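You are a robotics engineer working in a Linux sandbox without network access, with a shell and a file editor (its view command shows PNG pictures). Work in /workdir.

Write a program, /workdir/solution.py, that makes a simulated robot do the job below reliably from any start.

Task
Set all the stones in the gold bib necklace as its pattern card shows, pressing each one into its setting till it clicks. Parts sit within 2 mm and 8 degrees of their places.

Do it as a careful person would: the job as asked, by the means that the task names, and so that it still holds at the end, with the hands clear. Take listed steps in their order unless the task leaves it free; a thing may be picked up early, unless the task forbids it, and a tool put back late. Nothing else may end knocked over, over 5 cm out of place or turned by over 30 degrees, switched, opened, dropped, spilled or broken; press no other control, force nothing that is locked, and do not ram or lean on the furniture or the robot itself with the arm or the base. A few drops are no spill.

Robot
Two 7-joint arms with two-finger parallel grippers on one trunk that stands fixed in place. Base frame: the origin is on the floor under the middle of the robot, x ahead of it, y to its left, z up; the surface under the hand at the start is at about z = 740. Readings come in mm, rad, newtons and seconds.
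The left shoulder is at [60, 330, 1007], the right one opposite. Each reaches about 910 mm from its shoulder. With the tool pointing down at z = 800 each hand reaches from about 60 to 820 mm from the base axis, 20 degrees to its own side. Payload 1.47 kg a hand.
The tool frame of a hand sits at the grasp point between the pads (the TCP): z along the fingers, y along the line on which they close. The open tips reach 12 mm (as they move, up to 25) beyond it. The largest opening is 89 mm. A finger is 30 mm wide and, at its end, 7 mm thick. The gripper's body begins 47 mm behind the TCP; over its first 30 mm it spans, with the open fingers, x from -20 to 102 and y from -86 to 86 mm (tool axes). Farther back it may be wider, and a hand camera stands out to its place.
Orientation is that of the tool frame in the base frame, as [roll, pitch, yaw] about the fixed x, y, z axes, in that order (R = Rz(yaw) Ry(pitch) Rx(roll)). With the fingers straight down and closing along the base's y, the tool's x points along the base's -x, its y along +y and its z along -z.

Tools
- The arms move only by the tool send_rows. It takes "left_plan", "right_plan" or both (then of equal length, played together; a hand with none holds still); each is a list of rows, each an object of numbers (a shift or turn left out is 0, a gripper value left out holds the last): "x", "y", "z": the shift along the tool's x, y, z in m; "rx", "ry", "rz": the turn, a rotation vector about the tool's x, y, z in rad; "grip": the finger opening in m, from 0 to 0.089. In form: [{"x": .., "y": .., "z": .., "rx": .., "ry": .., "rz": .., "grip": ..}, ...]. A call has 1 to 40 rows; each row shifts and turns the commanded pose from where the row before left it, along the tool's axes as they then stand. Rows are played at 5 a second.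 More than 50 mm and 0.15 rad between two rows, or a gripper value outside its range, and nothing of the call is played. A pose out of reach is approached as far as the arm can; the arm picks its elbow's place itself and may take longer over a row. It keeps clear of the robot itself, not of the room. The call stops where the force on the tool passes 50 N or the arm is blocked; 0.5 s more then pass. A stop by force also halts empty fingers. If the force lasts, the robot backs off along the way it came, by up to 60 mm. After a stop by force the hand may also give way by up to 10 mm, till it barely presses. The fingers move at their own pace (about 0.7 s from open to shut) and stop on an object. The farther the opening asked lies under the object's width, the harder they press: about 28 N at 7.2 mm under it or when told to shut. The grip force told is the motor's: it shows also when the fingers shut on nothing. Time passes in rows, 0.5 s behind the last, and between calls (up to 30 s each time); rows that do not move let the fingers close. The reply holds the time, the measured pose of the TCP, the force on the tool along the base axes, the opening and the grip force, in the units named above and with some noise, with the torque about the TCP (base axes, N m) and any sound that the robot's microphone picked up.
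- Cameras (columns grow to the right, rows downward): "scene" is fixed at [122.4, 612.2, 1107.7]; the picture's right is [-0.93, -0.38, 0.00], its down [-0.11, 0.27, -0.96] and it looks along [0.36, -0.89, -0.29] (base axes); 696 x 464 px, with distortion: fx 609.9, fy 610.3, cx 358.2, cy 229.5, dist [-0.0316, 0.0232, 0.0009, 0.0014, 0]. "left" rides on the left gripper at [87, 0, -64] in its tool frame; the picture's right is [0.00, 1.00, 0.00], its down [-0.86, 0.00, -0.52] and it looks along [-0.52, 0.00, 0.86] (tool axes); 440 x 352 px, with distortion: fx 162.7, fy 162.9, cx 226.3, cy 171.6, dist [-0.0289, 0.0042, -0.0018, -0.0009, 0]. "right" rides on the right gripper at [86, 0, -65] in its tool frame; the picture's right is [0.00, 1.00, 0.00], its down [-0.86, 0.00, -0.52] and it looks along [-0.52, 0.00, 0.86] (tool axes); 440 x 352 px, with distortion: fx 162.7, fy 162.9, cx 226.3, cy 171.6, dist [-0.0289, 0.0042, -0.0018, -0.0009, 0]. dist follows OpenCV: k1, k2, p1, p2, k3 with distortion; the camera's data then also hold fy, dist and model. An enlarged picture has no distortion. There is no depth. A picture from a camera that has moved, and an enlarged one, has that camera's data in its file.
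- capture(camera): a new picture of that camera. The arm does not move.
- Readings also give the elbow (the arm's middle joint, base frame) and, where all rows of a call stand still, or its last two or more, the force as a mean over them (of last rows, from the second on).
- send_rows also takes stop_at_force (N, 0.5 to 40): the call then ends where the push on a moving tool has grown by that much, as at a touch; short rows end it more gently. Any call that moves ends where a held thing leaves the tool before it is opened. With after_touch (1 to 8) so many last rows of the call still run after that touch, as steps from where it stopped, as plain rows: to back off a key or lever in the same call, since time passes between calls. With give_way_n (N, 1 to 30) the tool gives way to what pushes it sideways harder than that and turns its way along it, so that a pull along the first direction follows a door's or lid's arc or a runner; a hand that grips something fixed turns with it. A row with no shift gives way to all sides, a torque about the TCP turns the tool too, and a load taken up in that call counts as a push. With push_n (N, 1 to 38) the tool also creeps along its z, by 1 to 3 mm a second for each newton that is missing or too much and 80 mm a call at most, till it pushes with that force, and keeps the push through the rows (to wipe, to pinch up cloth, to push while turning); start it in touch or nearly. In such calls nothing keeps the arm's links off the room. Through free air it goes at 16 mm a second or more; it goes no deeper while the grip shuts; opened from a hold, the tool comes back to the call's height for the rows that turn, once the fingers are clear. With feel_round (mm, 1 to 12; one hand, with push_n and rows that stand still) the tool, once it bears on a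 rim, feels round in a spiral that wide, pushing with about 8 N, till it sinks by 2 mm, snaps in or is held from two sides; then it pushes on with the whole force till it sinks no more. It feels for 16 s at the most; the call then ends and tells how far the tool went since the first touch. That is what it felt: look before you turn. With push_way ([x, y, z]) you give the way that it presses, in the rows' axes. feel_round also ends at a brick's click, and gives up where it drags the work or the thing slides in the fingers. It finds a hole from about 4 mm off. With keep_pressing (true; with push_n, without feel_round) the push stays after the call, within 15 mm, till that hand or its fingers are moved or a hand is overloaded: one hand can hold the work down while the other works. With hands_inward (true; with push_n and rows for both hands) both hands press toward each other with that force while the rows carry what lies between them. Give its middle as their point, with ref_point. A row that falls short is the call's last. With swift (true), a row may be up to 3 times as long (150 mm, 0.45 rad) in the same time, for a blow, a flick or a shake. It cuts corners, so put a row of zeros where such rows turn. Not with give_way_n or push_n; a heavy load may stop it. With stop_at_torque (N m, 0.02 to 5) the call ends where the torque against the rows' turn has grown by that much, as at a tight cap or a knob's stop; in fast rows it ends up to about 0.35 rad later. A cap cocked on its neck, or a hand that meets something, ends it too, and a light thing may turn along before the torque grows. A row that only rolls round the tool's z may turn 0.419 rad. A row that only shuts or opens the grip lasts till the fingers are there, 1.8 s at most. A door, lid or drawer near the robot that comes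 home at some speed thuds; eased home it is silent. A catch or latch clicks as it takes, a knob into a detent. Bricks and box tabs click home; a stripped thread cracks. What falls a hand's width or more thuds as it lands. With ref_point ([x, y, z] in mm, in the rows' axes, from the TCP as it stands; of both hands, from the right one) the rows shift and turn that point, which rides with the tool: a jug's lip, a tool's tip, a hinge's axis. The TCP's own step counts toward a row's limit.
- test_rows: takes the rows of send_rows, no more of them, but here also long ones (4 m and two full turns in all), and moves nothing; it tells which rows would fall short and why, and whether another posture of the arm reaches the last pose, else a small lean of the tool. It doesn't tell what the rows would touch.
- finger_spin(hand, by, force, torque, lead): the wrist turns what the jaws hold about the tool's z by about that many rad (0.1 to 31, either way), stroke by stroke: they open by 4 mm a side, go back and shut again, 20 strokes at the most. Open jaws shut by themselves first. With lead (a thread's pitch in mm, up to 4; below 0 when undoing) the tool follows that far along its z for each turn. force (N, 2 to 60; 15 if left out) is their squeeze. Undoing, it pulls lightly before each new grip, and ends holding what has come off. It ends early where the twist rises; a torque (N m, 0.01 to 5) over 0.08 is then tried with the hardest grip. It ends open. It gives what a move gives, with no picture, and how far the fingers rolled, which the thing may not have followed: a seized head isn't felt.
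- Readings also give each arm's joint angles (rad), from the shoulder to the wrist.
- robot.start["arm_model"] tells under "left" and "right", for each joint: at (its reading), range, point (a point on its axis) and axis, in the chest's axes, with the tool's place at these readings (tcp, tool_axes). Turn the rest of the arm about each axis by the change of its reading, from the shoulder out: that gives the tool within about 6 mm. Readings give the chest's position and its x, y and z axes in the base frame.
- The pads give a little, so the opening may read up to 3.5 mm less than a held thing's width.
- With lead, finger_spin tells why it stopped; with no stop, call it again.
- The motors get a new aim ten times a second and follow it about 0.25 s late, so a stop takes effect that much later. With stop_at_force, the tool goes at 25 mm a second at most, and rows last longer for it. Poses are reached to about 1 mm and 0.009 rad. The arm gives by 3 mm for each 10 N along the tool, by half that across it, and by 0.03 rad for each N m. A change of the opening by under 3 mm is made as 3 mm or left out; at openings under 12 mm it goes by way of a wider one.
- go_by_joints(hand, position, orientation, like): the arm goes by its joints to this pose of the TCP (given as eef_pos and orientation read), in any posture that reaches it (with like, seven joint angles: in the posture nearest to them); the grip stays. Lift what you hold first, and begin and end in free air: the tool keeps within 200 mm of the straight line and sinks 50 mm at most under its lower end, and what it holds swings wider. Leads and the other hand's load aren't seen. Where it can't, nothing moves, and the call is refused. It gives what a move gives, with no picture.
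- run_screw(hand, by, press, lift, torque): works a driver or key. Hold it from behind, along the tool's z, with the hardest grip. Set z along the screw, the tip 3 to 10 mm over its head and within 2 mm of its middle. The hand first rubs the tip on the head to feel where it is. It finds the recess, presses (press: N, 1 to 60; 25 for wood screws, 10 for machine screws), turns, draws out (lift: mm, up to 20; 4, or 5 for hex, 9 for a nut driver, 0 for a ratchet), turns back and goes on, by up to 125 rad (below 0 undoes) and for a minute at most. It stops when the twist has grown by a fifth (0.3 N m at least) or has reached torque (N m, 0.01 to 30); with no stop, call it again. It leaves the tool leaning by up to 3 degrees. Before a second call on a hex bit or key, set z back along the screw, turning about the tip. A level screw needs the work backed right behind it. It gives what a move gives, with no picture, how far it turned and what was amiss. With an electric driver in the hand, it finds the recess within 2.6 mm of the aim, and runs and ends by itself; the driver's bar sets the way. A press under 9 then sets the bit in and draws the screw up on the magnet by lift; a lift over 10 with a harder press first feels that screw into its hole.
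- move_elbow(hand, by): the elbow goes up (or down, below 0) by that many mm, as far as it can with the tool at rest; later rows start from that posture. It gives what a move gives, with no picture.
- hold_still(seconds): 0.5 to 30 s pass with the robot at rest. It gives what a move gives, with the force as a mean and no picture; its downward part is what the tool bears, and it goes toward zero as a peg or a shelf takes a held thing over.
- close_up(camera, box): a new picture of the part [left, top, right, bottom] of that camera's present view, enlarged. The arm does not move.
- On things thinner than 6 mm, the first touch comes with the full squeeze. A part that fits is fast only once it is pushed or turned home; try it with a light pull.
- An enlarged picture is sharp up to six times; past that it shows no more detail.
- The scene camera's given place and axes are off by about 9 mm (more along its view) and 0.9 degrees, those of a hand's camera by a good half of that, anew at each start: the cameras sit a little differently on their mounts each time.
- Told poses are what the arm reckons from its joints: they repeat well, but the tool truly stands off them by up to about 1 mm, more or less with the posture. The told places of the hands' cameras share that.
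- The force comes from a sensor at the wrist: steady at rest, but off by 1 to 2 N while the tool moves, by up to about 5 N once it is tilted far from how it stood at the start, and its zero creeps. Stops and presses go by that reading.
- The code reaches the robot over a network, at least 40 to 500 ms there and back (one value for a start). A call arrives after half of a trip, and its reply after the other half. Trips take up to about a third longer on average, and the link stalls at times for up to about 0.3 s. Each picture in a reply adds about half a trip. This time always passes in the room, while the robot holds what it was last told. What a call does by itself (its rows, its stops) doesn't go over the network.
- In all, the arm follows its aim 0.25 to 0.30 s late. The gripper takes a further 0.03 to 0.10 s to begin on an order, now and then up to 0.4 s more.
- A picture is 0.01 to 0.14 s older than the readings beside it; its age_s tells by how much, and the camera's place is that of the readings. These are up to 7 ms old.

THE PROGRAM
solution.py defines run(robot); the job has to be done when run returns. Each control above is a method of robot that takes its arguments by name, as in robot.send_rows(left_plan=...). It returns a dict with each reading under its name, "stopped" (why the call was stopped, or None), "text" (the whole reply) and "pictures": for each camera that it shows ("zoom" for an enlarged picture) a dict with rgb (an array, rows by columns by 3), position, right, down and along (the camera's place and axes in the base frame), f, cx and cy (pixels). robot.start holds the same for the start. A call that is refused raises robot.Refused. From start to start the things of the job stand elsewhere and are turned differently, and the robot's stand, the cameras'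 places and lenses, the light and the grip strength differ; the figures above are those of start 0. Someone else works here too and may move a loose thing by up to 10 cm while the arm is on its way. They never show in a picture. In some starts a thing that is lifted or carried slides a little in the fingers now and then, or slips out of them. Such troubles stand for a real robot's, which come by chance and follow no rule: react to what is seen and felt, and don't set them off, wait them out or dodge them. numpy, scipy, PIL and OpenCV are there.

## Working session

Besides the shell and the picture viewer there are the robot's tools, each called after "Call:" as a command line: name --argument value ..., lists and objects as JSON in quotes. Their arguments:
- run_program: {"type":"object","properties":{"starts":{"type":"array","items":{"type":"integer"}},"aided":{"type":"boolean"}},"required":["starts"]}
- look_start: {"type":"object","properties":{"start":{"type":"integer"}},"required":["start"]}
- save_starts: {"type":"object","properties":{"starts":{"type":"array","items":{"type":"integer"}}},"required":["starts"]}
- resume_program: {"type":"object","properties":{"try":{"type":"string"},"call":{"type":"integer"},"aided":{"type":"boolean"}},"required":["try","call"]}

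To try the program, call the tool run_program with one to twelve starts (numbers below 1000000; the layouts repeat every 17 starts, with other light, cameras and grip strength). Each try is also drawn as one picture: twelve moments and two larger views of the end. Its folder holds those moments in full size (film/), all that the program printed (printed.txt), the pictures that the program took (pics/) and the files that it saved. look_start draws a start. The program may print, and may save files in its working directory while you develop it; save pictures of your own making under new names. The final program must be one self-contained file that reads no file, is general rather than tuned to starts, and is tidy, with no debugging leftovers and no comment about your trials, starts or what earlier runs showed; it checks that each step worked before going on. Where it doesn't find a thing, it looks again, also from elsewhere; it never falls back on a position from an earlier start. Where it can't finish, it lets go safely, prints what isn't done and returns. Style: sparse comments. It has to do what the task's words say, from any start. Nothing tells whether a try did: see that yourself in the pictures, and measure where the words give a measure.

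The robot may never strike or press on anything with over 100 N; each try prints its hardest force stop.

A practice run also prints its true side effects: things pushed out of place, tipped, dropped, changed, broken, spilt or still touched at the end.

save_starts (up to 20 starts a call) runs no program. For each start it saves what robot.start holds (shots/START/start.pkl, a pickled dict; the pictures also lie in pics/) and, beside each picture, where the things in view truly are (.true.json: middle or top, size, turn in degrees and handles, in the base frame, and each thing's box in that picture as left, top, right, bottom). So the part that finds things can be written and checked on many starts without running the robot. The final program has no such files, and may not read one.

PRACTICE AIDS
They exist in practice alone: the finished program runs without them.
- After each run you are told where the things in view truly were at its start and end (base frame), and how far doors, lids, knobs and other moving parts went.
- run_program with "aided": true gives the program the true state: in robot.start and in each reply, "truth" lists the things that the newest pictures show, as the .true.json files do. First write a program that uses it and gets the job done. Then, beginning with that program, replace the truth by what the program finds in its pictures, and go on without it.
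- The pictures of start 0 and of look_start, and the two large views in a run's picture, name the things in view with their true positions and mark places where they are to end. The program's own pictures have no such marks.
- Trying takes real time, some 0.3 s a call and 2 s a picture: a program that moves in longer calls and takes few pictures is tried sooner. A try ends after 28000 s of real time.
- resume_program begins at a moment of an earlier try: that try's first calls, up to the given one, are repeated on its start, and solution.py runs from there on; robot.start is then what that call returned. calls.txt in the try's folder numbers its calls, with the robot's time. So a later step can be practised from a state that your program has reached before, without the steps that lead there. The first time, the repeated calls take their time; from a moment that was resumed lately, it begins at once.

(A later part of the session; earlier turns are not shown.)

Call:
run_program --starts '[200,201,202,203,204,205,206,207,208,209,210,211]'

```text
start 200: the program ran to its end; ended at 788 s after 492 calls; force stops 0; side effects: none; picture: runs/020_start200/film.png
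truly, at the start (base frame, mm): teardrop stone middle [516.0, -432.0, 750.0], turned -90.0 degrees; square stone middle [593.0, -56.0, 750.0], turned -82.0 degrees; hexagon stone middle [466.0, -481.0, 750.0], turned -90.0 degrees; oval stone middle [487.0, -21.0, 750.0], turned -82.0 degrees; oval stone middle [566.0, -482.0, 750.0], turned -90.0 degrees; round stone middle [543.0, -63.0, 750.0], turned -82.0 degrees; round stone middle [616.0, -432.0, 750.0], turned -90.0 degrees; round stone middle [466.0, -431.0, 750.0], turned -90.0 degrees; round stone middle [635.0, 1.0, 750.0], turned -82.0 degrees; square stone middle [586.0, -6.0, 750.0], turned -82.0 degrees; square stone middle [516.0, -482.0, 750.0], turned -90.0 degrees; round stone middle [566.0, -432.0, 750.0], turned -90.0 degrees; round stone middle [494.0, -70.0, 750.0], turned -82.0 degrees; yarn peg middle [552.0, 85.0, 801.0], turned -90.0 degrees; winding handle middle [504.0, 85.0, 778.0], turned -90.0 degrees; yarn peg middle [600.0, 85.0, 801.0], turned -90.0 degrees
truly, at the end (base frame, mm): teardrop stone middle [516.0, -225.0, 769.0], turned -91.0 degrees; square stone middle [555.0, -225.0, 769.0], turned -90.0 degrees; hexagon stone middle [589.0, -225.0, 769.0], turned -91.0 degrees; oval stone middle [561.0, -187.0, 769.0], turned -91.0 degrees; oval stone middle [561.0, -263.0, 769.0], turned -90.0 degrees; round stone middle [595.0, -193.0, 769.0], turned -91.0 degrees; round stone middle [595.0, -257.0, 769.0], turned -90.0 degrees; round stone middle [579.0, -154.0, 769.0], turned -89.0 degrees; round stone middle [579.0, -297.0, 769.0], turned -91.0 degrees; square stone middle [614.0, -284.0, 769.0], turned -91.0 degrees; square stone middle [614.0, -166.0, 769.0], turned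 -90.0 degrees; round stone middle [641.0, -149.0, 769.0], turned -87.0 degrees; round stone middle [641.0, -302.0, 769.0], turned -90.0 degrees; bib necklace middle [617.0, -225.0, 763.0], turned -90.0 degrees; stone tray middle [566.0, -34.0, 744.0], turned -82.0 degrees; stone tray middle [542.0, -457.0, 744.0], turned -90.0 degrees
All stones are set.

start 201: the program ran to its end; ended at 749 s after 470 calls; force stops 0; side effects: none; picture: runs/020_start201/film.png
truly, at the start (base frame, mm): teardrop stone middle [498.0, -442.0, 750.0], turned -103.0 degrees; square stone middle [541.0, -111.0, 750.0], turned -89.0 degrees; hexagon stone middle [438.0, -479.0, 750.0], turned -103.0 degrees; oval stone middle [441.0, -63.0, 750.0], turned -89.0 degrees; oval stone middle [535.0, -502.0, 750.0], turned -103.0 degrees; round stone middle [491.0, -112.0, 750.0], turned -89.0 degrees; round stone middle [595.0, -464.0, 750.0], turned -103.0 degrees; round stone middle [449.0, -430.0, 750.0], turned -103.0 degrees; round stone middle [591.0, -60.0, 750.0], turned -89.0 degrees; square stone middle [541.0, -61.0, 750.0], turned -89.0 degrees; square stone middle [487.0, -490.0, 750.0], turned -103.0 degrees; round stone middle [547.0, -453.0, 750.0], turned -103.0 degrees; round stone middle [441.0, -113.0, 750.0], turned -89.0 degrees; yarn peg middle [552.0, 35.0, 801.0], turned -90.0 degrees; winding handle middle [504.0, 35.0, 778.0], turned -90.0 degrees; yarn peg middle [600.0, 35.0, 801.0], turned -90.0 degrees
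truly, at the end (base frame, mm): teardrop stone middle [516.0, -273.0, 769.0], turned -91.0 degrees; square stone middle [555.0, -273.0, 769.0], turned -90.0 degrees; hexagon stone middle [589.0, -273.0, 769.0], turned -89.0 degrees; oval stone middle [562.0, -235.0, 769.0], turned -90.0 degrees; oval stone middle [561.0, -311.0, 769.0], turned -90.0 degrees; round stone middle [596.0, -241.0, 769.0], turned -89.0 degrees; round stone middle [595.0, -305.0, 769.0], turned -113.0 degrees; round stone middle [580.0, -201.0, 769.0], turned -112.0 degrees; round stone middle [579.0, -344.0, 769.0], turned -90.0 degrees; square stone middle [614.0, -332.0, 769.0], turned -91.0 degrees; square stone middle [614.0, -214.0, 769.0], turned -90.0 degrees; round stone middle [641.0, -350.0, 769.0], turned -92.0 degrees; round stone middle [642.0, -197.0, 769.0], turned -89.0 degrees; bib necklace middle [617.0, -273.0, 763.0], turned -90.0 degrees; stone tray middle [517.0, -86.0, 744.0], turned -89.0 degrees; stone tray middle [518.0, -472.0, 744.0], turned -103.0 degrees
All stones are set.

start 202: the program ran to its end; ended at 1524 s after 1234 calls; force stops 0; side effects: none; picture: runs/020_start202/film.png
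truly, at the start (base frame, mm): teardrop stone middle [351.0, -348.0, 750.0], turned -96.0 degrees; square stone middle [439.0, -5.0, 750.0], turned -91.0 degrees; hexagon stone middle [296.0, -392.0, 750.0], turned -96.0 degrees; oval stone middle [340.0, 48.0, 750.0], turned -91.0 degrees; oval stone middle [396.0, -402.0, 750.0], turned -96.0 degrees; round stone middle [389.0, -4.0, 750.0], turned -91.0 degrees; round stone middle [451.0, -358.0, 750.0], turned -96.0 degrees; round stone middle [301.0, -342.0, 750.0], turned -96.0 degrees; round stone middle [490.0, 44.0, 750.0], turned -91.0 degrees; square stone middle [440.0, 45.0, 750.0], turned -91.0 degrees; square stone middle [346.0, -397.0, 750.0], turned -96.0 degrees; round stone middle [401.0, -353.0, 750.0], turned -96.0 degrees; round stone middle [339.0, -2.0, 750.0], turned -91.0 degrees; yarn peg middle [450.0, 135.0, 801.0], turned -90.0 degrees; yarn peg middle [498.0, 135.0, 801.0], turned -90.0 degrees; yarn peg middle [402.0, 135.0, 801.0], turned -90.0 degrees
truly, at the end (base frame, mm): teardrop stone middle [365.0, -166.0, 769.0], turned -95.0 degrees; square stone middle [404.0, -169.0, 769.0], turned -94.0 degrees; hexagon stone middle [438.0, -172.0, 769.0], turned -95.0 degrees; oval stone middle [413.0, -132.0, 769.0], turned -94.0 degrees; oval stone middle [407.0, -207.0, 769.0], turned -94.0 degrees; round stone middle [442.0, -204.0, 769.0], turned -95.0 degrees; round stone middle [447.0, -140.0, 769.0], turned -94.0 degrees; round stone middle [434.0, -100.0, 769.0], turned -94.0 degrees; round stone middle [423.0, -242.0, 769.0], turned -95.0 degrees; square stone middle [458.0, -232.0, 769.0], turned -95.0 degrees; square stone middle [467.0, -115.0, 769.0], turned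 -93.0 degrees; round stone middle [484.0, -252.0, 769.0], turned -95.0 degrees; round stone middle [496.0, -99.0, 769.0], turned -92.0 degrees; bib necklace middle [466.0, -174.0, 763.0], turned -94.0 degrees; stone tray middle [415.0, 22.0, 744.0], turned -91.0 degrees; stone tray middle [375.0, -376.0, 744.0], turned -96.0 degrees
All stones are set.

start 203: the program ran to its end; ended at 710 s after 466 calls; force stops 0; side effects: none; picture: runs/020_start203/film.png
truly, at the start (base frame, mm): teardrop stone middle [587.0, -432.0, 750.0], turned -90.0 degrees; square stone middle [711.0, -43.0, 750.0], turned -92.0 degrees; hexagon stone middle [537.0, -482.0, 750.0], turned -90.0 degrees; oval stone middle [613.0, 10.0, 750.0], turned -92.0 degrees; oval stone middle [637.0, -482.0, 750.0], turned -90.0 degrees; round stone middle [661.0, -42.0, 750.0], turned -92.0 degrees; round stone middle [687.0, -432.0, 750.0], turned -90.0 degrees; round stone middle [537.0, -432.0, 750.0], turned -90.0 degrees; round stone middle [763.0, 5.0, 750.0], turned -92.0 degrees; square stone middle [713.0, 7.0, 750.0], turned -92.0 degrees; square stone middle [587.0, -482.0, 750.0], turned -90.0 degrees; round stone middle [637.0, -432.0, 750.0], turned -90.0 degrees; round stone middle [611.0, -40.0, 750.0], turned -92.0 degrees; winding handle middle [604.0, 85.0, 778.0], turned -90.0 degrees; yarn peg middle [652.0, 85.0, 801.0], turned -90.0 degrees; yarn peg middle [700.0, 85.0, 801.0], turned -90.0 degrees
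truly, at the end (base frame, mm): teardrop stone middle [615.0, -216.0, 769.0], turned -95.0 degrees; square stone middle [654.0, -219.0, 769.0], turned -94.0 degrees; hexagon stone middle [687.0, -221.0, 769.0], turned -94.0 degrees; oval stone middle [663.0, -182.0, 769.0], turned -94.0 degrees; oval stone middle [657.0, -257.0, 769.0], turned -95.0 degrees; round stone middle [692.0, -254.0, 769.0], turned -95.0 degrees; round stone middle [696.0, -190.0, 769.0], turned -95.0 degrees; round stone middle [684.0, -149.0, 769.0], turned -93.0 degrees; round stone middle [673.0, -292.0, 769.0], turned -94.0 degrees; square stone middle [708.0, -282.0, 769.0], turned -95.0 degrees; square stone middle [717.0, -164.0, 769.0], turned -92.0 degrees; round stone middle [734.0, -302.0, 769.0], turned -95.0 degrees; round stone middle [746.0, -149.0, 769.0], turned -94.0 degrees; bib necklace middle [716.0, -223.0, 763.0], turned -94.0 degrees; stone tray middle [688.0, -17.0, 744.0], turned -92.0 degrees; stone tray middle [613.0, -457.0, 744.0], turned -90.0 degrees
All stones are set.

start 204: the program ran to its end; ended at 680 s after 476 calls; force stops 0; side effects: none; picture: runs/020_start204/film.png
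truly, at the start (base frame, mm): teardrop stone middle [418.0, -363.0, 750.0], turned -98.0 degrees; square stone middle [405.0, -5.0, 750.0], turned -88.0 degrees; hexagon stone middle [361.0, -405.0, 750.0], turned -98.0 degrees; oval stone middle [303.0, 41.0, 750.0], turned -88.0 degrees; oval stone middle [460.0, -420.0, 750.0], turned -98.0 degrees; round stone middle [355.0, -7.0, 750.0], turned -88.0 degrees; round stone middle [517.0, -378.0, 750.0], turned -98.0 degrees; round stone middle [368.0, -356.0, 750.0], turned -98.0 degrees; round stone middle [453.0, 47.0, 750.0], turned -88.0 degrees; square stone middle [403.0, 45.0, 750.0], turned -88.0 degrees; square stone middle [411.0, -413.0, 750.0], turned -98.0 degrees; round stone middle [467.0, -370.0, 750.0], turned -98.0 degrees; round stone middle [305.0, -9.0, 750.0], turned -88.0 degrees; stone tray middle [439.0, -392.0, 744.0], turned -98.0 degrees; yarn peg middle [498.0, 135.0, 801.0], turned -90.0 degrees; yarn peg middle [450.0, 135.0, 801.0], turned -90.0 degrees
truly, at the end (base frame, mm): teardrop stone middle [365.0, -171.0, 769.0], turned -93.0 degrees; square stone middle [404.0, -173.0, 769.0], turned -93.0 degrees; hexagon stone middle [438.0, -174.0, 769.0], turned -93.0 degrees; oval stone middle [412.0, -135.0, 769.0], turned -95.0 degrees; oval stone middle [408.0, -211.0, 769.0], turned -93.0 degrees; round stone middle [443.0, -207.0, 769.0], turned -93.0 degrees; round stone middle [446.0, -143.0, 769.0], turned -94.0 degrees; round stone middle [432.0, -103.0, 769.0], turned -91.0 degrees; round stone middle [425.0, -245.0, 769.0], turned -92.0 degrees; square stone middle [466.0, -117.0, 769.0], turned -93.0 degrees; square stone middle [460.0, -234.0, 769.0], turned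 -93.0 degrees; round stone middle [487.0, -253.0, 769.0], turned -93.0 degrees; round stone middle [494.0, -100.0, 769.0], turned -91.0 degrees; bib necklace middle [466.0, -176.0, 763.0], turned -93.0 degrees; stone tray middle [380.0, 20.0, 744.0], turned -88.0 degrees; stone tray middle [439.0, -392.0, 744.0], turned -98.0 degrees
All stones are set.

start 205: the program ran to its end; ended at 766 s after 515 calls; force stops 0; side effects: none; picture: runs/020_start205/film.png
truly, at the start (base frame, mm): teardrop stone middle [561.0, -339.0, 750.0], turned -92.0 degrees; square stone middle [659.0, -16.0, 750.0], turned -90.0 degrees; hexagon stone middle [510.0, -388.0, 750.0], turned -92.0 degrees; oval stone middle [559.0, 34.0, 750.0], turned -90.0 degrees; oval stone middle [610.0, -390.0, 750.0], turned -92.0 degrees; round stone middle [609.0, -16.0, 750.0], turned -90.0 degrees; round stone middle [661.0, -342.0, 750.0], turned -92.0 degrees; round stone middle [511.0, -338.0, 750.0], turned -92.0 degrees; round stone middle [709.0, 33.0, 750.0], turned -90.0 degrees; square stone middle [659.0, 34.0, 750.0], turned -90.0 degrees; square stone middle [560.0, -389.0, 750.0], turned -92.0 degrees; round stone middle [611.0, -340.0, 750.0], turned -92.0 degrees; round stone middle [559.0, -16.0, 750.0], turned -90.0 degrees; stone tray middle [586.0, -365.0, 744.0], turned -92.0 degrees; winding handle middle [554.0, 135.0, 778.0], turned -90.0 degrees; yarn peg middle [602.0, 135.0, 801.0], turned -90.0 degrees
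truly, at the end (base frame, mm): teardrop stone middle [565.0, -173.0, 769.0], turned -91.0 degrees; square stone middle [604.0, -173.0, 769.0], turned -91.0 degrees; hexagon stone middle [638.0, -174.0, 769.0], turned -91.0 degrees; oval stone middle [611.0, -135.0, 769.0], turned -90.0 degrees; oval stone middle [610.0, -211.0, 769.0], turned -89.0 degrees; round stone middle [645.0, -142.0, 769.0], turned -90.0 degrees; round stone middle [645.0, -206.0, 769.0], turned -91.0 degrees; round stone middle [630.0, -102.0, 769.0], turned -90.0 degrees; round stone middle [628.0, -245.0, 769.0], turned -92.0 degrees; square stone middle [663.0, -233.0, 769.0], turned -91.0 degrees; square stone middle [664.0, -115.0, 769.0], turned -91.0 degrees; round stone middle [690.0, -251.0, 769.0], turned -92.0 degrees; round stone middle [692.0, -98.0, 769.0], turned -90.0 degrees; bib necklace middle [667.0, -174.0, 763.0], turned -91.0 degrees; stone tray middle [635.0, 9.0, 744.0], turned -90.0 degrees; stone tray middle [587.0, -365.0, 744.0], turned -92.0 degrees
All stones are set.

start 206: the program ran to its end; ended at 672 s after 470 calls; force stops 0; side effects: none; picture: runs/020_start206/film.png
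truly, at the start (base frame, mm): teardrop stone middle [614.0, -344.0, 750.0], turned -87.0 degrees; square stone middle [633.0, -15.0, 750.0], turned -90.0 degrees; hexagon stone middle [566.0, -396.0, 750.0], turned -87.0 degrees; oval stone middle [534.0, 36.0, 750.0], turned -90.0 degrees; oval stone middle [666.0, -392.0, 750.0], turned -87.0 degrees; round stone middle [583.0, -14.0, 750.0], turned -90.0 degrees; round stone middle [714.0, -339.0, 750.0], turned -87.0 degrees; round stone middle [564.0, -346.0, 750.0], turned -87.0 degrees; round stone middle [684.0, 35.0, 750.0], turned -90.0 degrees; square stone middle [634.0, 35.0, 750.0], turned -90.0 degrees; square stone middle [616.0, -394.0, 750.0], turned -87.0 degrees; round stone middle [664.0, -342.0, 750.0], turned -87.0 degrees; round stone middle [533.0, -14.0, 750.0], turned -90.0 degrees; winding handle middle [554.0, 135.0, 778.0], turned -90.0 degrees; yarn peg middle [602.0, 135.0, 801.0], turned -90.0 degrees; yarn peg middle [650.0, 135.0, 801.0], turned -90.0 degrees
truly, at the end (base frame, mm): teardrop stone middle [566.0, -174.0, 769.0], turned -90.0 degrees; square stone middle [605.0, -174.0, 769.0], turned -90.0 degrees; hexagon stone middle [639.0, -174.0, 769.0], turned -90.0 degrees; oval stone middle [612.0, -136.0, 769.0], turned -90.0 degrees; oval stone middle [612.0, -212.0, 769.0], turned -89.0 degrees; round stone middle [646.0, -206.0, 769.0], turned -90.0 degrees; round stone middle [646.0, -142.0, 769.0], turned -90.0 degrees; round stone middle [630.0, -103.0, 769.0], turned -90.0 degrees; round stone middle [630.0, -246.0, 769.0], turned -89.0 degrees; square stone middle [664.0, -115.0, 769.0], turned -90.0 degrees; square stone middle [665.0, -233.0, 769.0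], turned -90.0 degrees; round stone middle [692.0, -251.0, 769.0], turned -91.0 degrees; round stone middle [692.0, -98.0, 769.0], turned -90.0 degrees; bib necklace middle [668.0, -174.0, 763.0], turned -90.0 degrees; stone tray middle [610.0, 11.0, 744.0], turned -90.0 degrees; stone tray middle [642.0, -368.0, 744.0], turned -87.0 degrees
All stones are set.

start 207: the program ran to its end; ended at 872 s after 466 calls; force stops 0; side effects: none; picture: runs/020_start207/film.png
truly, at the start (base frame, mm): teardrop stone middle [511.0, -434.0, 750.0], turned -92.0 degrees; square stone middle [524.0, -100.0, 750.0], turned -84.0 degrees; hexagon stone middle [460.0, -482.0, 750.0], turned -92.0 degrees; oval stone middle [420.0, -60.0, 750.0], turned -84.0 degrees; oval stone middle [559.0, -486.0, 750.0], turned -92.0 degrees; round stone middle [474.0, -105.0, 750.0], turned -84.0 degrees; round stone middle [611.0, -438.0, 750.0], turned -92.0 degrees; round stone middle [462.0, -432.0, 750.0], turned -92.0 degrees; round stone middle [569.0, -45.0, 750.0], turned -84.0 degrees; square stone middle [519.0, -50.0, 750.0], turned -84.0 degrees; square stone middle [510.0, -484.0, 750.0], turned -92.0 degrees; round stone middle [561.0, -436.0, 750.0], turned -92.0 degrees; round stone middle [425.0, -110.0, 750.0], turned -84.0 degrees; yarn peg middle [502.0, 35.0, 801.0], turned -90.0 degrees; yarn peg middle [550.0, 35.0, 801.0], turned -90.0 degrees; winding handle middle [454.0, 35.0, 778.0], turned -90.0 degrees
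truly, at the end (base frame, mm): teardrop stone middle [467.0, -277.0, 769.0], turned -89.0 degrees; square stone middle [506.0, -276.0, 769.0], turned -89.0 degrees; hexagon stone middle [540.0, -276.0, 769.0], turned -89.0 degrees; oval stone middle [513.0, -314.0, 769.0], turned -89.0 degrees; oval stone middle [512.0, -239.0, 769.0], turned -89.0 degrees; round stone middle [547.0, -308.0, 769.0], turned -89.0 degrees; round stone middle [546.0, -244.0, 769.0], turned -88.0 degrees; round stone middle [532.0, -347.0, 769.0], turned -90.0 degrees; round stone middle [530.0, -205.0, 769.0], turned -89.0 degrees; square stone middle [564.0, -217.0, 769.0], turned -89.0 degrees; square stone middle [566.0, -335.0, 769.0], turned -89.0 degrees; round stone middle [594.0, -352.0, 769.0], turned -90.0 degrees; round stone middle [592.0, -199.0, 769.0], turned -88.0 degrees; bib necklace middle [568.0, -276.0, 763.0], turned -89.0 degrees; stone tray middle [536.0, -460.0, 744.0], turned -92.0 degrees; stone tray middle [498.0, -77.0, 744.0], turned -84.0 degrees
All stones are set.

start 208: the program ran to its end; ended at 768 s after 481 calls; force stops 0; side effects: none; picture: runs/020_start208/film.png
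truly, at the start (base frame, mm): teardrop stone middle [588.0, -334.0, 750.0], turned -90.0 degrees; square stone middle [641.0, -8.0, 750.0], turned -84.0 degrees; hexagon stone middle [538.0, -384.0, 750.0], turned -90.0 degrees; oval stone middle [537.0, 32.0, 750.0], turned -84.0 degrees; oval stone middle [638.0, -384.0, 750.0], turned -90.0 degrees; round stone middle [592.0, -13.0, 750.0], turned -84.0 degrees; round stone middle [688.0, -335.0, 750.0], turned -90.0 degrees; round stone middle [538.0, -334.0, 750.0], turned -90.0 degrees; round stone middle [686.0, 47.0, 750.0], turned -84.0 degrees; square stone middle [636.0, 42.0, 750.0], turned -84.0 degrees; square stone middle [588.0, -384.0, 750.0], turned -90.0 degrees; round stone middle [638.0, -334.0, 750.0], turned -90.0 degrees; round stone middle [542.0, -18.0, 750.0], turned -84.0 degrees; winding handle middle [554.0, 135.0, 778.0], turned -90.0 degrees; yarn peg middle [602.0, 135.0, 801.0], turned -90.0 degrees; yarn peg middle [650.0, 135.0, 801.0], turned -90.0 degrees
truly, at the end (base frame, mm): teardrop stone middle [567.0, -176.0, 769.0], turned -89.0 degrees; square stone middle [606.0, -176.0, 769.0], turned -89.0 degrees; hexagon stone middle [640.0, -175.0, 769.0], turned -89.0 degrees; oval stone middle [613.0, -213.0, 769.0], turned -89.0 degrees; oval stone middle [612.0, -138.0, 769.0], turned -89.0 degrees; round stone middle [647.0, -207.0, 769.0], turned -89.0 degrees; round stone middle [646.0, -143.0, 769.0], turned -89.0 degrees; round stone middle [631.0, -247.0, 769.0], turned -89.0 degrees; round stone middle [630.0, -104.0, 769.0], turned -88.0 degrees; square stone middle [664.0, -116.0, 769.0], turned -89.0 degrees; square stone middle [666.0, -234.0, 769.0],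 turned -90.0 degrees; round stone middle [693.0, -251.0, 769.0], turned -89.0 degrees; round stone middle [692.0, -98.0, 769.0], turned -89.0 degrees; bib necklace middle [668.0, -175.0, 763.0], turned -89.0 degrees; stone tray middle [614.0, -360.0, 744.0], turned -90.0 degrees; stone tray middle [615.0, 15.0, 744.0], turned -84.0 degrees
All stones are set.

start 209: the program ran to its end; ended at 694 s after 471 calls; force stops 0; side effects: none; picture: runs/020_start209/film.png
truly, at the start (base frame, mm): teardrop stone middle [624.0, -348.0, 750.0], turned -93.0 degrees; square stone middle [611.0, 1.0, 750.0], turned -94.0 degrees; hexagon stone middle [572.0, -396.0, 750.0], turned -93.0 degrees; oval stone middle [515.0, 58.0, 750.0], turned -94.0 degrees; oval stone middle [672.0, -401.0, 750.0], turned -93.0 degrees; round stone middle [561.0, 4.0, 750.0], turned -94.0 degrees; round stone middle [724.0, -354.0, 750.0], turned -93.0 degrees; round stone middle [574.0, -346.0, 750.0], turned -93.0 degrees; round stone middle [665.0, 47.0, 750.0], turned -94.0 degrees; square stone middle [615.0, 50.0, 750.0], turned -94.0 degrees; square stone middle [622.0, -398.0, 750.0], turned -93.0 degrees; round stone middle [674.0, -351.0, 750.0], turned -93.0 degrees; round stone middle [511.0, 8.0, 750.0], turned -94.0 degrees; winding handle middle [554.0, 135.0, 778.0], turned -90.0 degrees; yarn peg middle [602.0, 135.0, 801.0], turned -90.0 degrees; yarn peg middle [650.0, 135.0, 801.0], turned -90.0 degrees
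truly, at the end (base frame, mm): teardrop stone middle [566.0, -169.0, 769.0], turned -93.0 degrees; square stone middle [605.0, -171.0, 769.0], turned -93.0 degrees; hexagon stone middle [639.0, -173.0, 769.0], turned -93.0 degrees; oval stone middle [613.0, -134.0, 769.0], turned -93.0 degrees; oval stone middle [609.0, -209.0, 769.0], turned -93.0 degrees; round stone middle [644.0, -205.0, 769.0], turned -93.0 degrees; round stone middle [647.0, -141.0, 769.0], turned -93.0 degrees; round stone middle [633.0, -101.0, 769.0], turned -93.0 degrees; round stone middle [626.0, -244.0, 769.0], turned -92.0 degrees; square stone middle [667.0, -115.0, 769.0], turned -91.0 degrees; square stone middle [661.0, -233.0, 769.0], turned -93.0 degrees; round stone middle [687.0, -252.0, 769.0], turned -94.0 degrees; round stone middle [695.0, -99.0, 769.0], turned -91.0 degrees; bib necklace middle [667.0, -174.0, 763.0], turned -93.0 degrees; stone tray middle [589.0, 28.0, 744.0], turned -94.0 degrees; stone tray middle [649.0, -375.0, 744.0], turned -93.0 degrees
All stones are set.

start 210: the program ran to its end; ended at 682 s after 470 calls; force stops 0; side effects: none; picture: runs/020_start210/film.png
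truly, at the start (base frame, mm): teardrop stone middle [619.0, -453.0, 750.0], turned -97.0 degrees; square stone middle [596.0, -100.0, 750.0], turned -88.0 degrees; hexagon stone middle [563.0, -497.0, 750.0], turned -97.0 degrees; oval stone middle [494.0, -54.0, 750.0], turned -88.0 degrees; oval stone middle [663.0, -508.0, 750.0], turned -97.0 degrees; round stone middle [546.0, -102.0, 750.0], turned -88.0 degrees; round stone middle [718.0, -464.0, 750.0], turned -97.0 degrees; round stone middle [569.0, -447.0, 750.0], turned -97.0 degrees; round stone middle [644.0, -48.0, 750.0], turned -88.0 degrees; square stone middle [594.0, -50.0, 750.0], turned -88.0 degrees; square stone middle [613.0, -502.0, 750.0], turned -97.0 degrees; round stone middle [668.0, -458.0, 750.0], turned -97.0 degrees; round stone middle [496.0, -104.0, 750.0], turned -88.0 degrees; yarn peg middle [602.0, 35.0, 801.0], turned -90.0 degrees; winding handle middle [554.0, 35.0, 778.0], turned -90.0 degrees; yarn peg middle [650.0, 35.0, 801.0], turned -90.0 degrees
truly, at the end (base frame, mm): teardrop stone middle [564.0, -265.0, 769.0], turned -96.0 degrees; square stone middle [603.0, -268.0, 769.0], turned -96.0 degrees; hexagon stone middle [637.0, -272.0, 769.0], turned -96.0 degrees; oval stone middle [606.0, -307.0, 769.0], turned -96.0 degrees; oval stone middle [613.0, -231.0, 769.0], turned -95.0 degrees; round stone middle [640.0, -304.0, 769.0], turned -96.0 degrees; round stone middle [646.0, -240.0, 769.0], turned -90.0 degrees; round stone middle [621.0, -342.0, 769.0], turned -96.0 degrees; round stone middle [634.0, -200.0, 769.0], turned -96.0 degrees; square stone middle [667.0, -215.0, 769.0], turned -95.0 degrees; square stone middle [656.0, -333.0, 769.0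], turned -96.0 degrees; round stone middle [697.0, -201.0, 769.0], turned -95.0 degrees; round stone middle [682.0, -353.0, 769.0], turned -97.0 degrees; bib necklace middle [665.0, -274.0, 763.0], turned -96.0 degrees; stone tray middle [572.0, -75.0, 744.0], turned -88.0 degrees; stone tray middle [641.0, -481.0, 744.0], turned -97.0 degrees
All stones are set.

start 211: the program ran to its end; ended at 743 s after 478 calls; force stops 0; side effects: none; picture: runs/020_start211/film.png
truly, at the start (base frame, mm): teardrop stone middle [571.0, -442.0, 750.0], turned -88.0 degrees; square stone middle [627.0, -106.0, 750.0], turned -92.0 degrees; hexagon stone middle [523.0, -494.0, 750.0], turned -88.0 degrees; oval stone middle [529.0, -52.0, 750.0], turned -92.0 degrees; oval stone middle [623.0, -491.0, 750.0], turned -88.0 degrees; round stone middle [577.0, -104.0, 750.0], turned -92.0 degrees; round stone middle [671.0, -439.0, 750.0], turned -88.0 degrees; round stone middle [521.0, -444.0, 750.0], turned -88.0 degrees; round stone middle [679.0, -58.0, 750.0], turned -92.0 degrees; square stone middle [629.0, -56.0, 750.0], turned -92.0 degrees; square stone middle [573.0, -492.0, 750.0], turned -88.0 degrees; round stone middle [621.0, -441.0, 750.0], turned -88.0 degrees; round stone middle [527.0, -102.0, 750.0], turned -92.0 degrees; winding handle middle [554.0, 35.0, 778.0], turned -90.0 degrees; yarn peg middle [602.0, 35.0, 801.0], turned -90.0 degrees; yarn peg middle [650.0, 35.0, 801.0], turned -90.0 degrees
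truly, at the end (base frame, mm): teardrop stone middle [567.0, -276.0, 769.0], turned -90.0 degrees; square stone middle [606.0, -276.0, 769.0], turned -89.0 degrees; hexagon stone middle [640.0, -275.0, 769.0], turned -88.0 degrees; oval stone middle [613.0, -314.0, 769.0], turned -89.0 degrees; oval stone middle [612.0, -238.0, 769.0], turned -89.0 degrees; round stone middle [647.0, -307.0, 769.0], turned -91.0 degrees; round stone middle [646.0, -243.0, 769.0], turned -89.0 degrees; round stone middle [630.0, -204.0, 769.0], turned -89.0 degrees; round stone middle [631.0, -347.0, 769.0], turned -89.0 degrees; square stone middle [666.0, -334.0, 769.0], turned -89.0 degrees; square stone middle [664.0, -216.0, 769.0], turned -89.0 degrees; round stone middle [693.0, -351.0, 769.0], turned -89.0 degrees; round stone middle [692.0, -198.0, 769.0], turned -88.0 degrees; bib necklace middle [668.0, -275.0, 763.0], turned -89.0 degrees; stone tray middle [599.0, -467.0, 744.0], turned -88.0 degrees; stone tray middle [605.0, -79.0, 744.0], turned -92.0 degrees
All stones are set.
```

```bash
cd /workdir; ls runs/020_start202 runs/020_start202/film; ls runs/020_start202/pics | wc -l; sed -n 1,12p runs/020_start202/calls.txt | cut -c1-220; for s in 200 201 202 203 204 205 206 207 208 209 210 211; do echo $s $(grep -c "held thing" runs/020_start$s/calls.txt) $(grep -c close_up runs/020_start$s/calls.txt) $(grep -ci "thud" runs/020_start$s/calls.txt) $(grep -ci "snap\|click" runs/020_start$s/calls.txt); done
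```

```text
runs/020_start202:
calls.txt
film
film.png
pics
printed.txt
solution.py

runs/020_start202/film:
00_0s.png
01_60s.png
02_97s.png
03_160s.png
04_263s.png
05_365s.png
06_561s.png
07_730s.png
08_902s.png
09_1111s.png
10_1298s.png
11_1524s.png
1376
1 2.8 s send_rows
2 8.7 s send_rows
3 8.8 s capture
4 12.8 s send_rows
5 12.8 s close_up
6 14.3 s send_rows
7 14.4 s close_up
8 17.3 s send_rows
9 17.4 s close_up
10 18.9 s send_rows
11 19.0 s close_up
12 23.5 s send_rows
200 0 91 0 0
201 0 78 0 0
202 0 683 0 0
203 0 76 0 0
204 0 92 0 0
205 0 99 0 0
206 0 76 0 0
207 0 78 0 0
208 0 79 0 0
209 0 81 0 0
210 0 81 0 0
211 0 79 0 0
```

View /workdir/runs/020_start202/film.png

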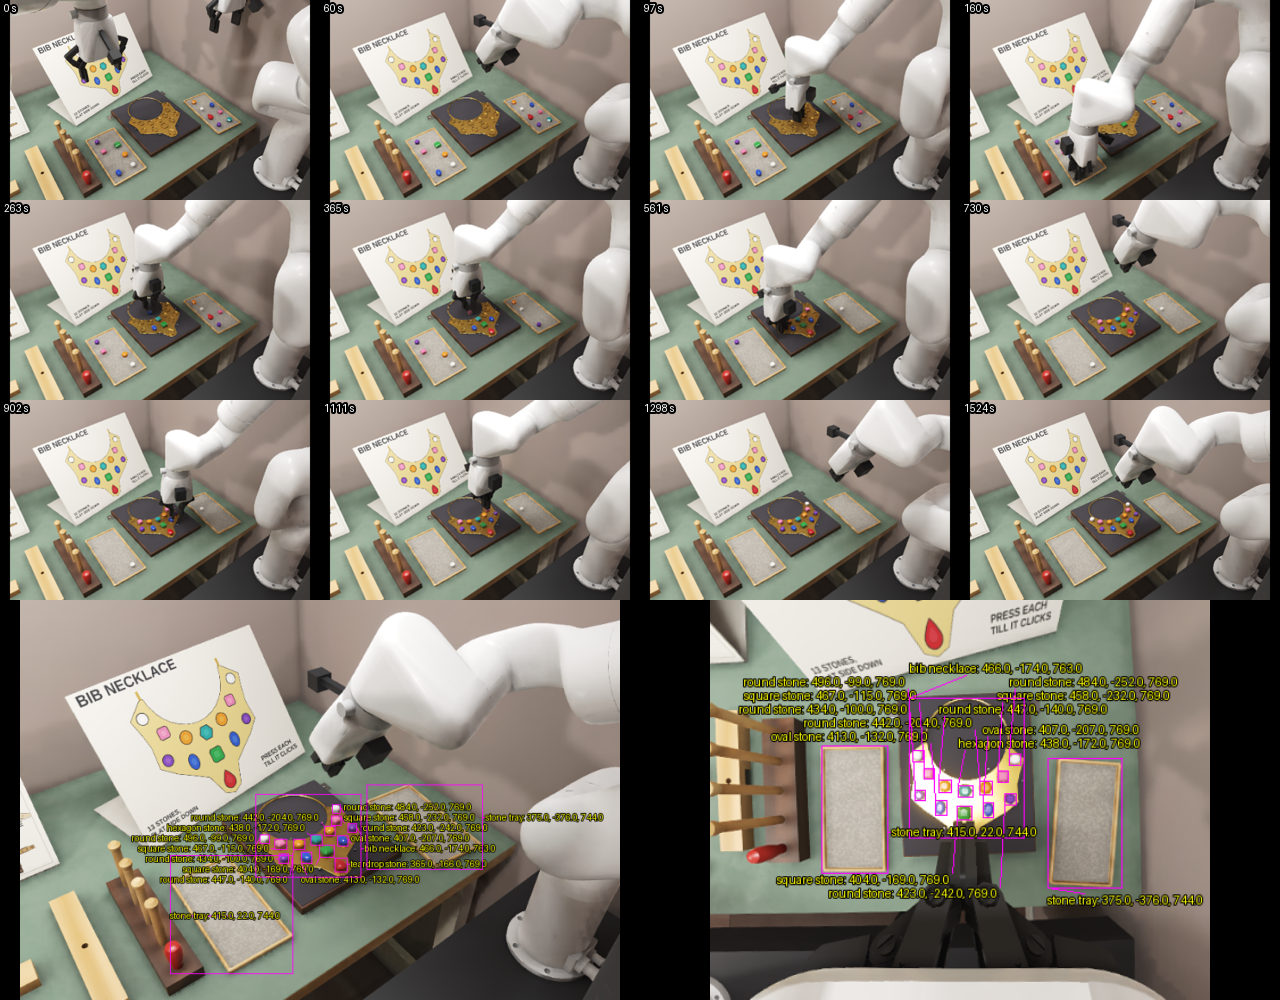

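```bash
cd /workdir; ls runs/020_start202/pics | head -50 | tr '\n' ' '; cat runs/020_start202/pics/$(ls runs/020_start202/pics | grep json | sed -n 14p); sed -n 12,40p runs/020_start202/calls.txt | tr '\n' ';'
```

```text
000_left.json 000_left.png 000_right.json 000_right.png 000_scene.json 000_scene.png 004_right.json 004_right.png 006_zoom.json 006_zoom.png 009_zoom.json 009_zoom.png 011_zoom.json 011_zoom.png 013_zoom.json 013_zoom.png 016_zoom.json 016_zoom.png 018_zoom.json 018_zoom.png 021_right.json 021_right.png 023_zoom.json 023_zoom.png 024_zoom.json 024_zoom.png 026_zoom.json 026_zoom.png 027_zoom.json 027_zoom.png 029_zoom.json 029_zoom.png 030_zoom.json 030_zoom.png 031_zoom.json 031_zoom.png 032_zoom.json 032_zoom.png 034_zoom.json 034_zoom.png 035_zoom.json 035_zoom.png 036_zoom.json 036_zoom.png 037_zoom.json 037_zoom.png 039_zoom.json 039_zoom.png 040_zoom.json 040_zoom.png {"position": [432.5, -173.7, 1119.1], "right": [-0.0027, -1.0, 0.0016], "down": [-1.0, 0.0027, 0.0025], "along": [-0.0025, -0.0016, -1.0], "f": 536.9, "cx": -118.2, "cy": 271.5, "age_s": 0.029}12 23.5 s send_rows;13 23.6 s close_up;14 25.1 s send_rows;15 25.2 s close_up;16 32.3 s send_rows;17 32.4 s capture;18 35.2 s send_rows;19 35.3 s close_up;20 39.6 s close_up;21 43.6 s close_up;22 47.5 s close_up;23 50.5 s close_up;24 50.7 s close_up;25 51.8 s close_up;26 52.8 s close_up;27 53.8 s close_up;28 54.8 s close_up;29 55.9 s close_up;30 59.5 s close_up;31 61.0 s close_up;32 62.8 s close_up;33 63.2 s close_up;34 69.2 s send_rows;35 69.3 s close_up;36 70.8 s send_rows;37 73.0 s send_rows;38 74.5 s send_rows;39 75.3 s send_rows;40 76.4 s send_rows;
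```

```bash
cd /workdir; python3 - <<'EOF'
import cv2,numpy as np,glob
F=sorted(glob.glob('runs/020_start202/pics/0[0-9][0-9]_zoom.png'))[6:22]
print([f[-12:-9] for f in F])
ims=[cv2.resize(cv2.imread(f),(352,282)) for f in F]
cv2.imwrite('/tmp/a.png',np.vstack([np.hstack(ims[i:i+4]) for i in range(0,16,4)]))
EOF
```

```text
['023', '024', '026', '027', '029', '030', '031', '032', '034', '035', '036', '037', '039', '040', '041', '044']
```

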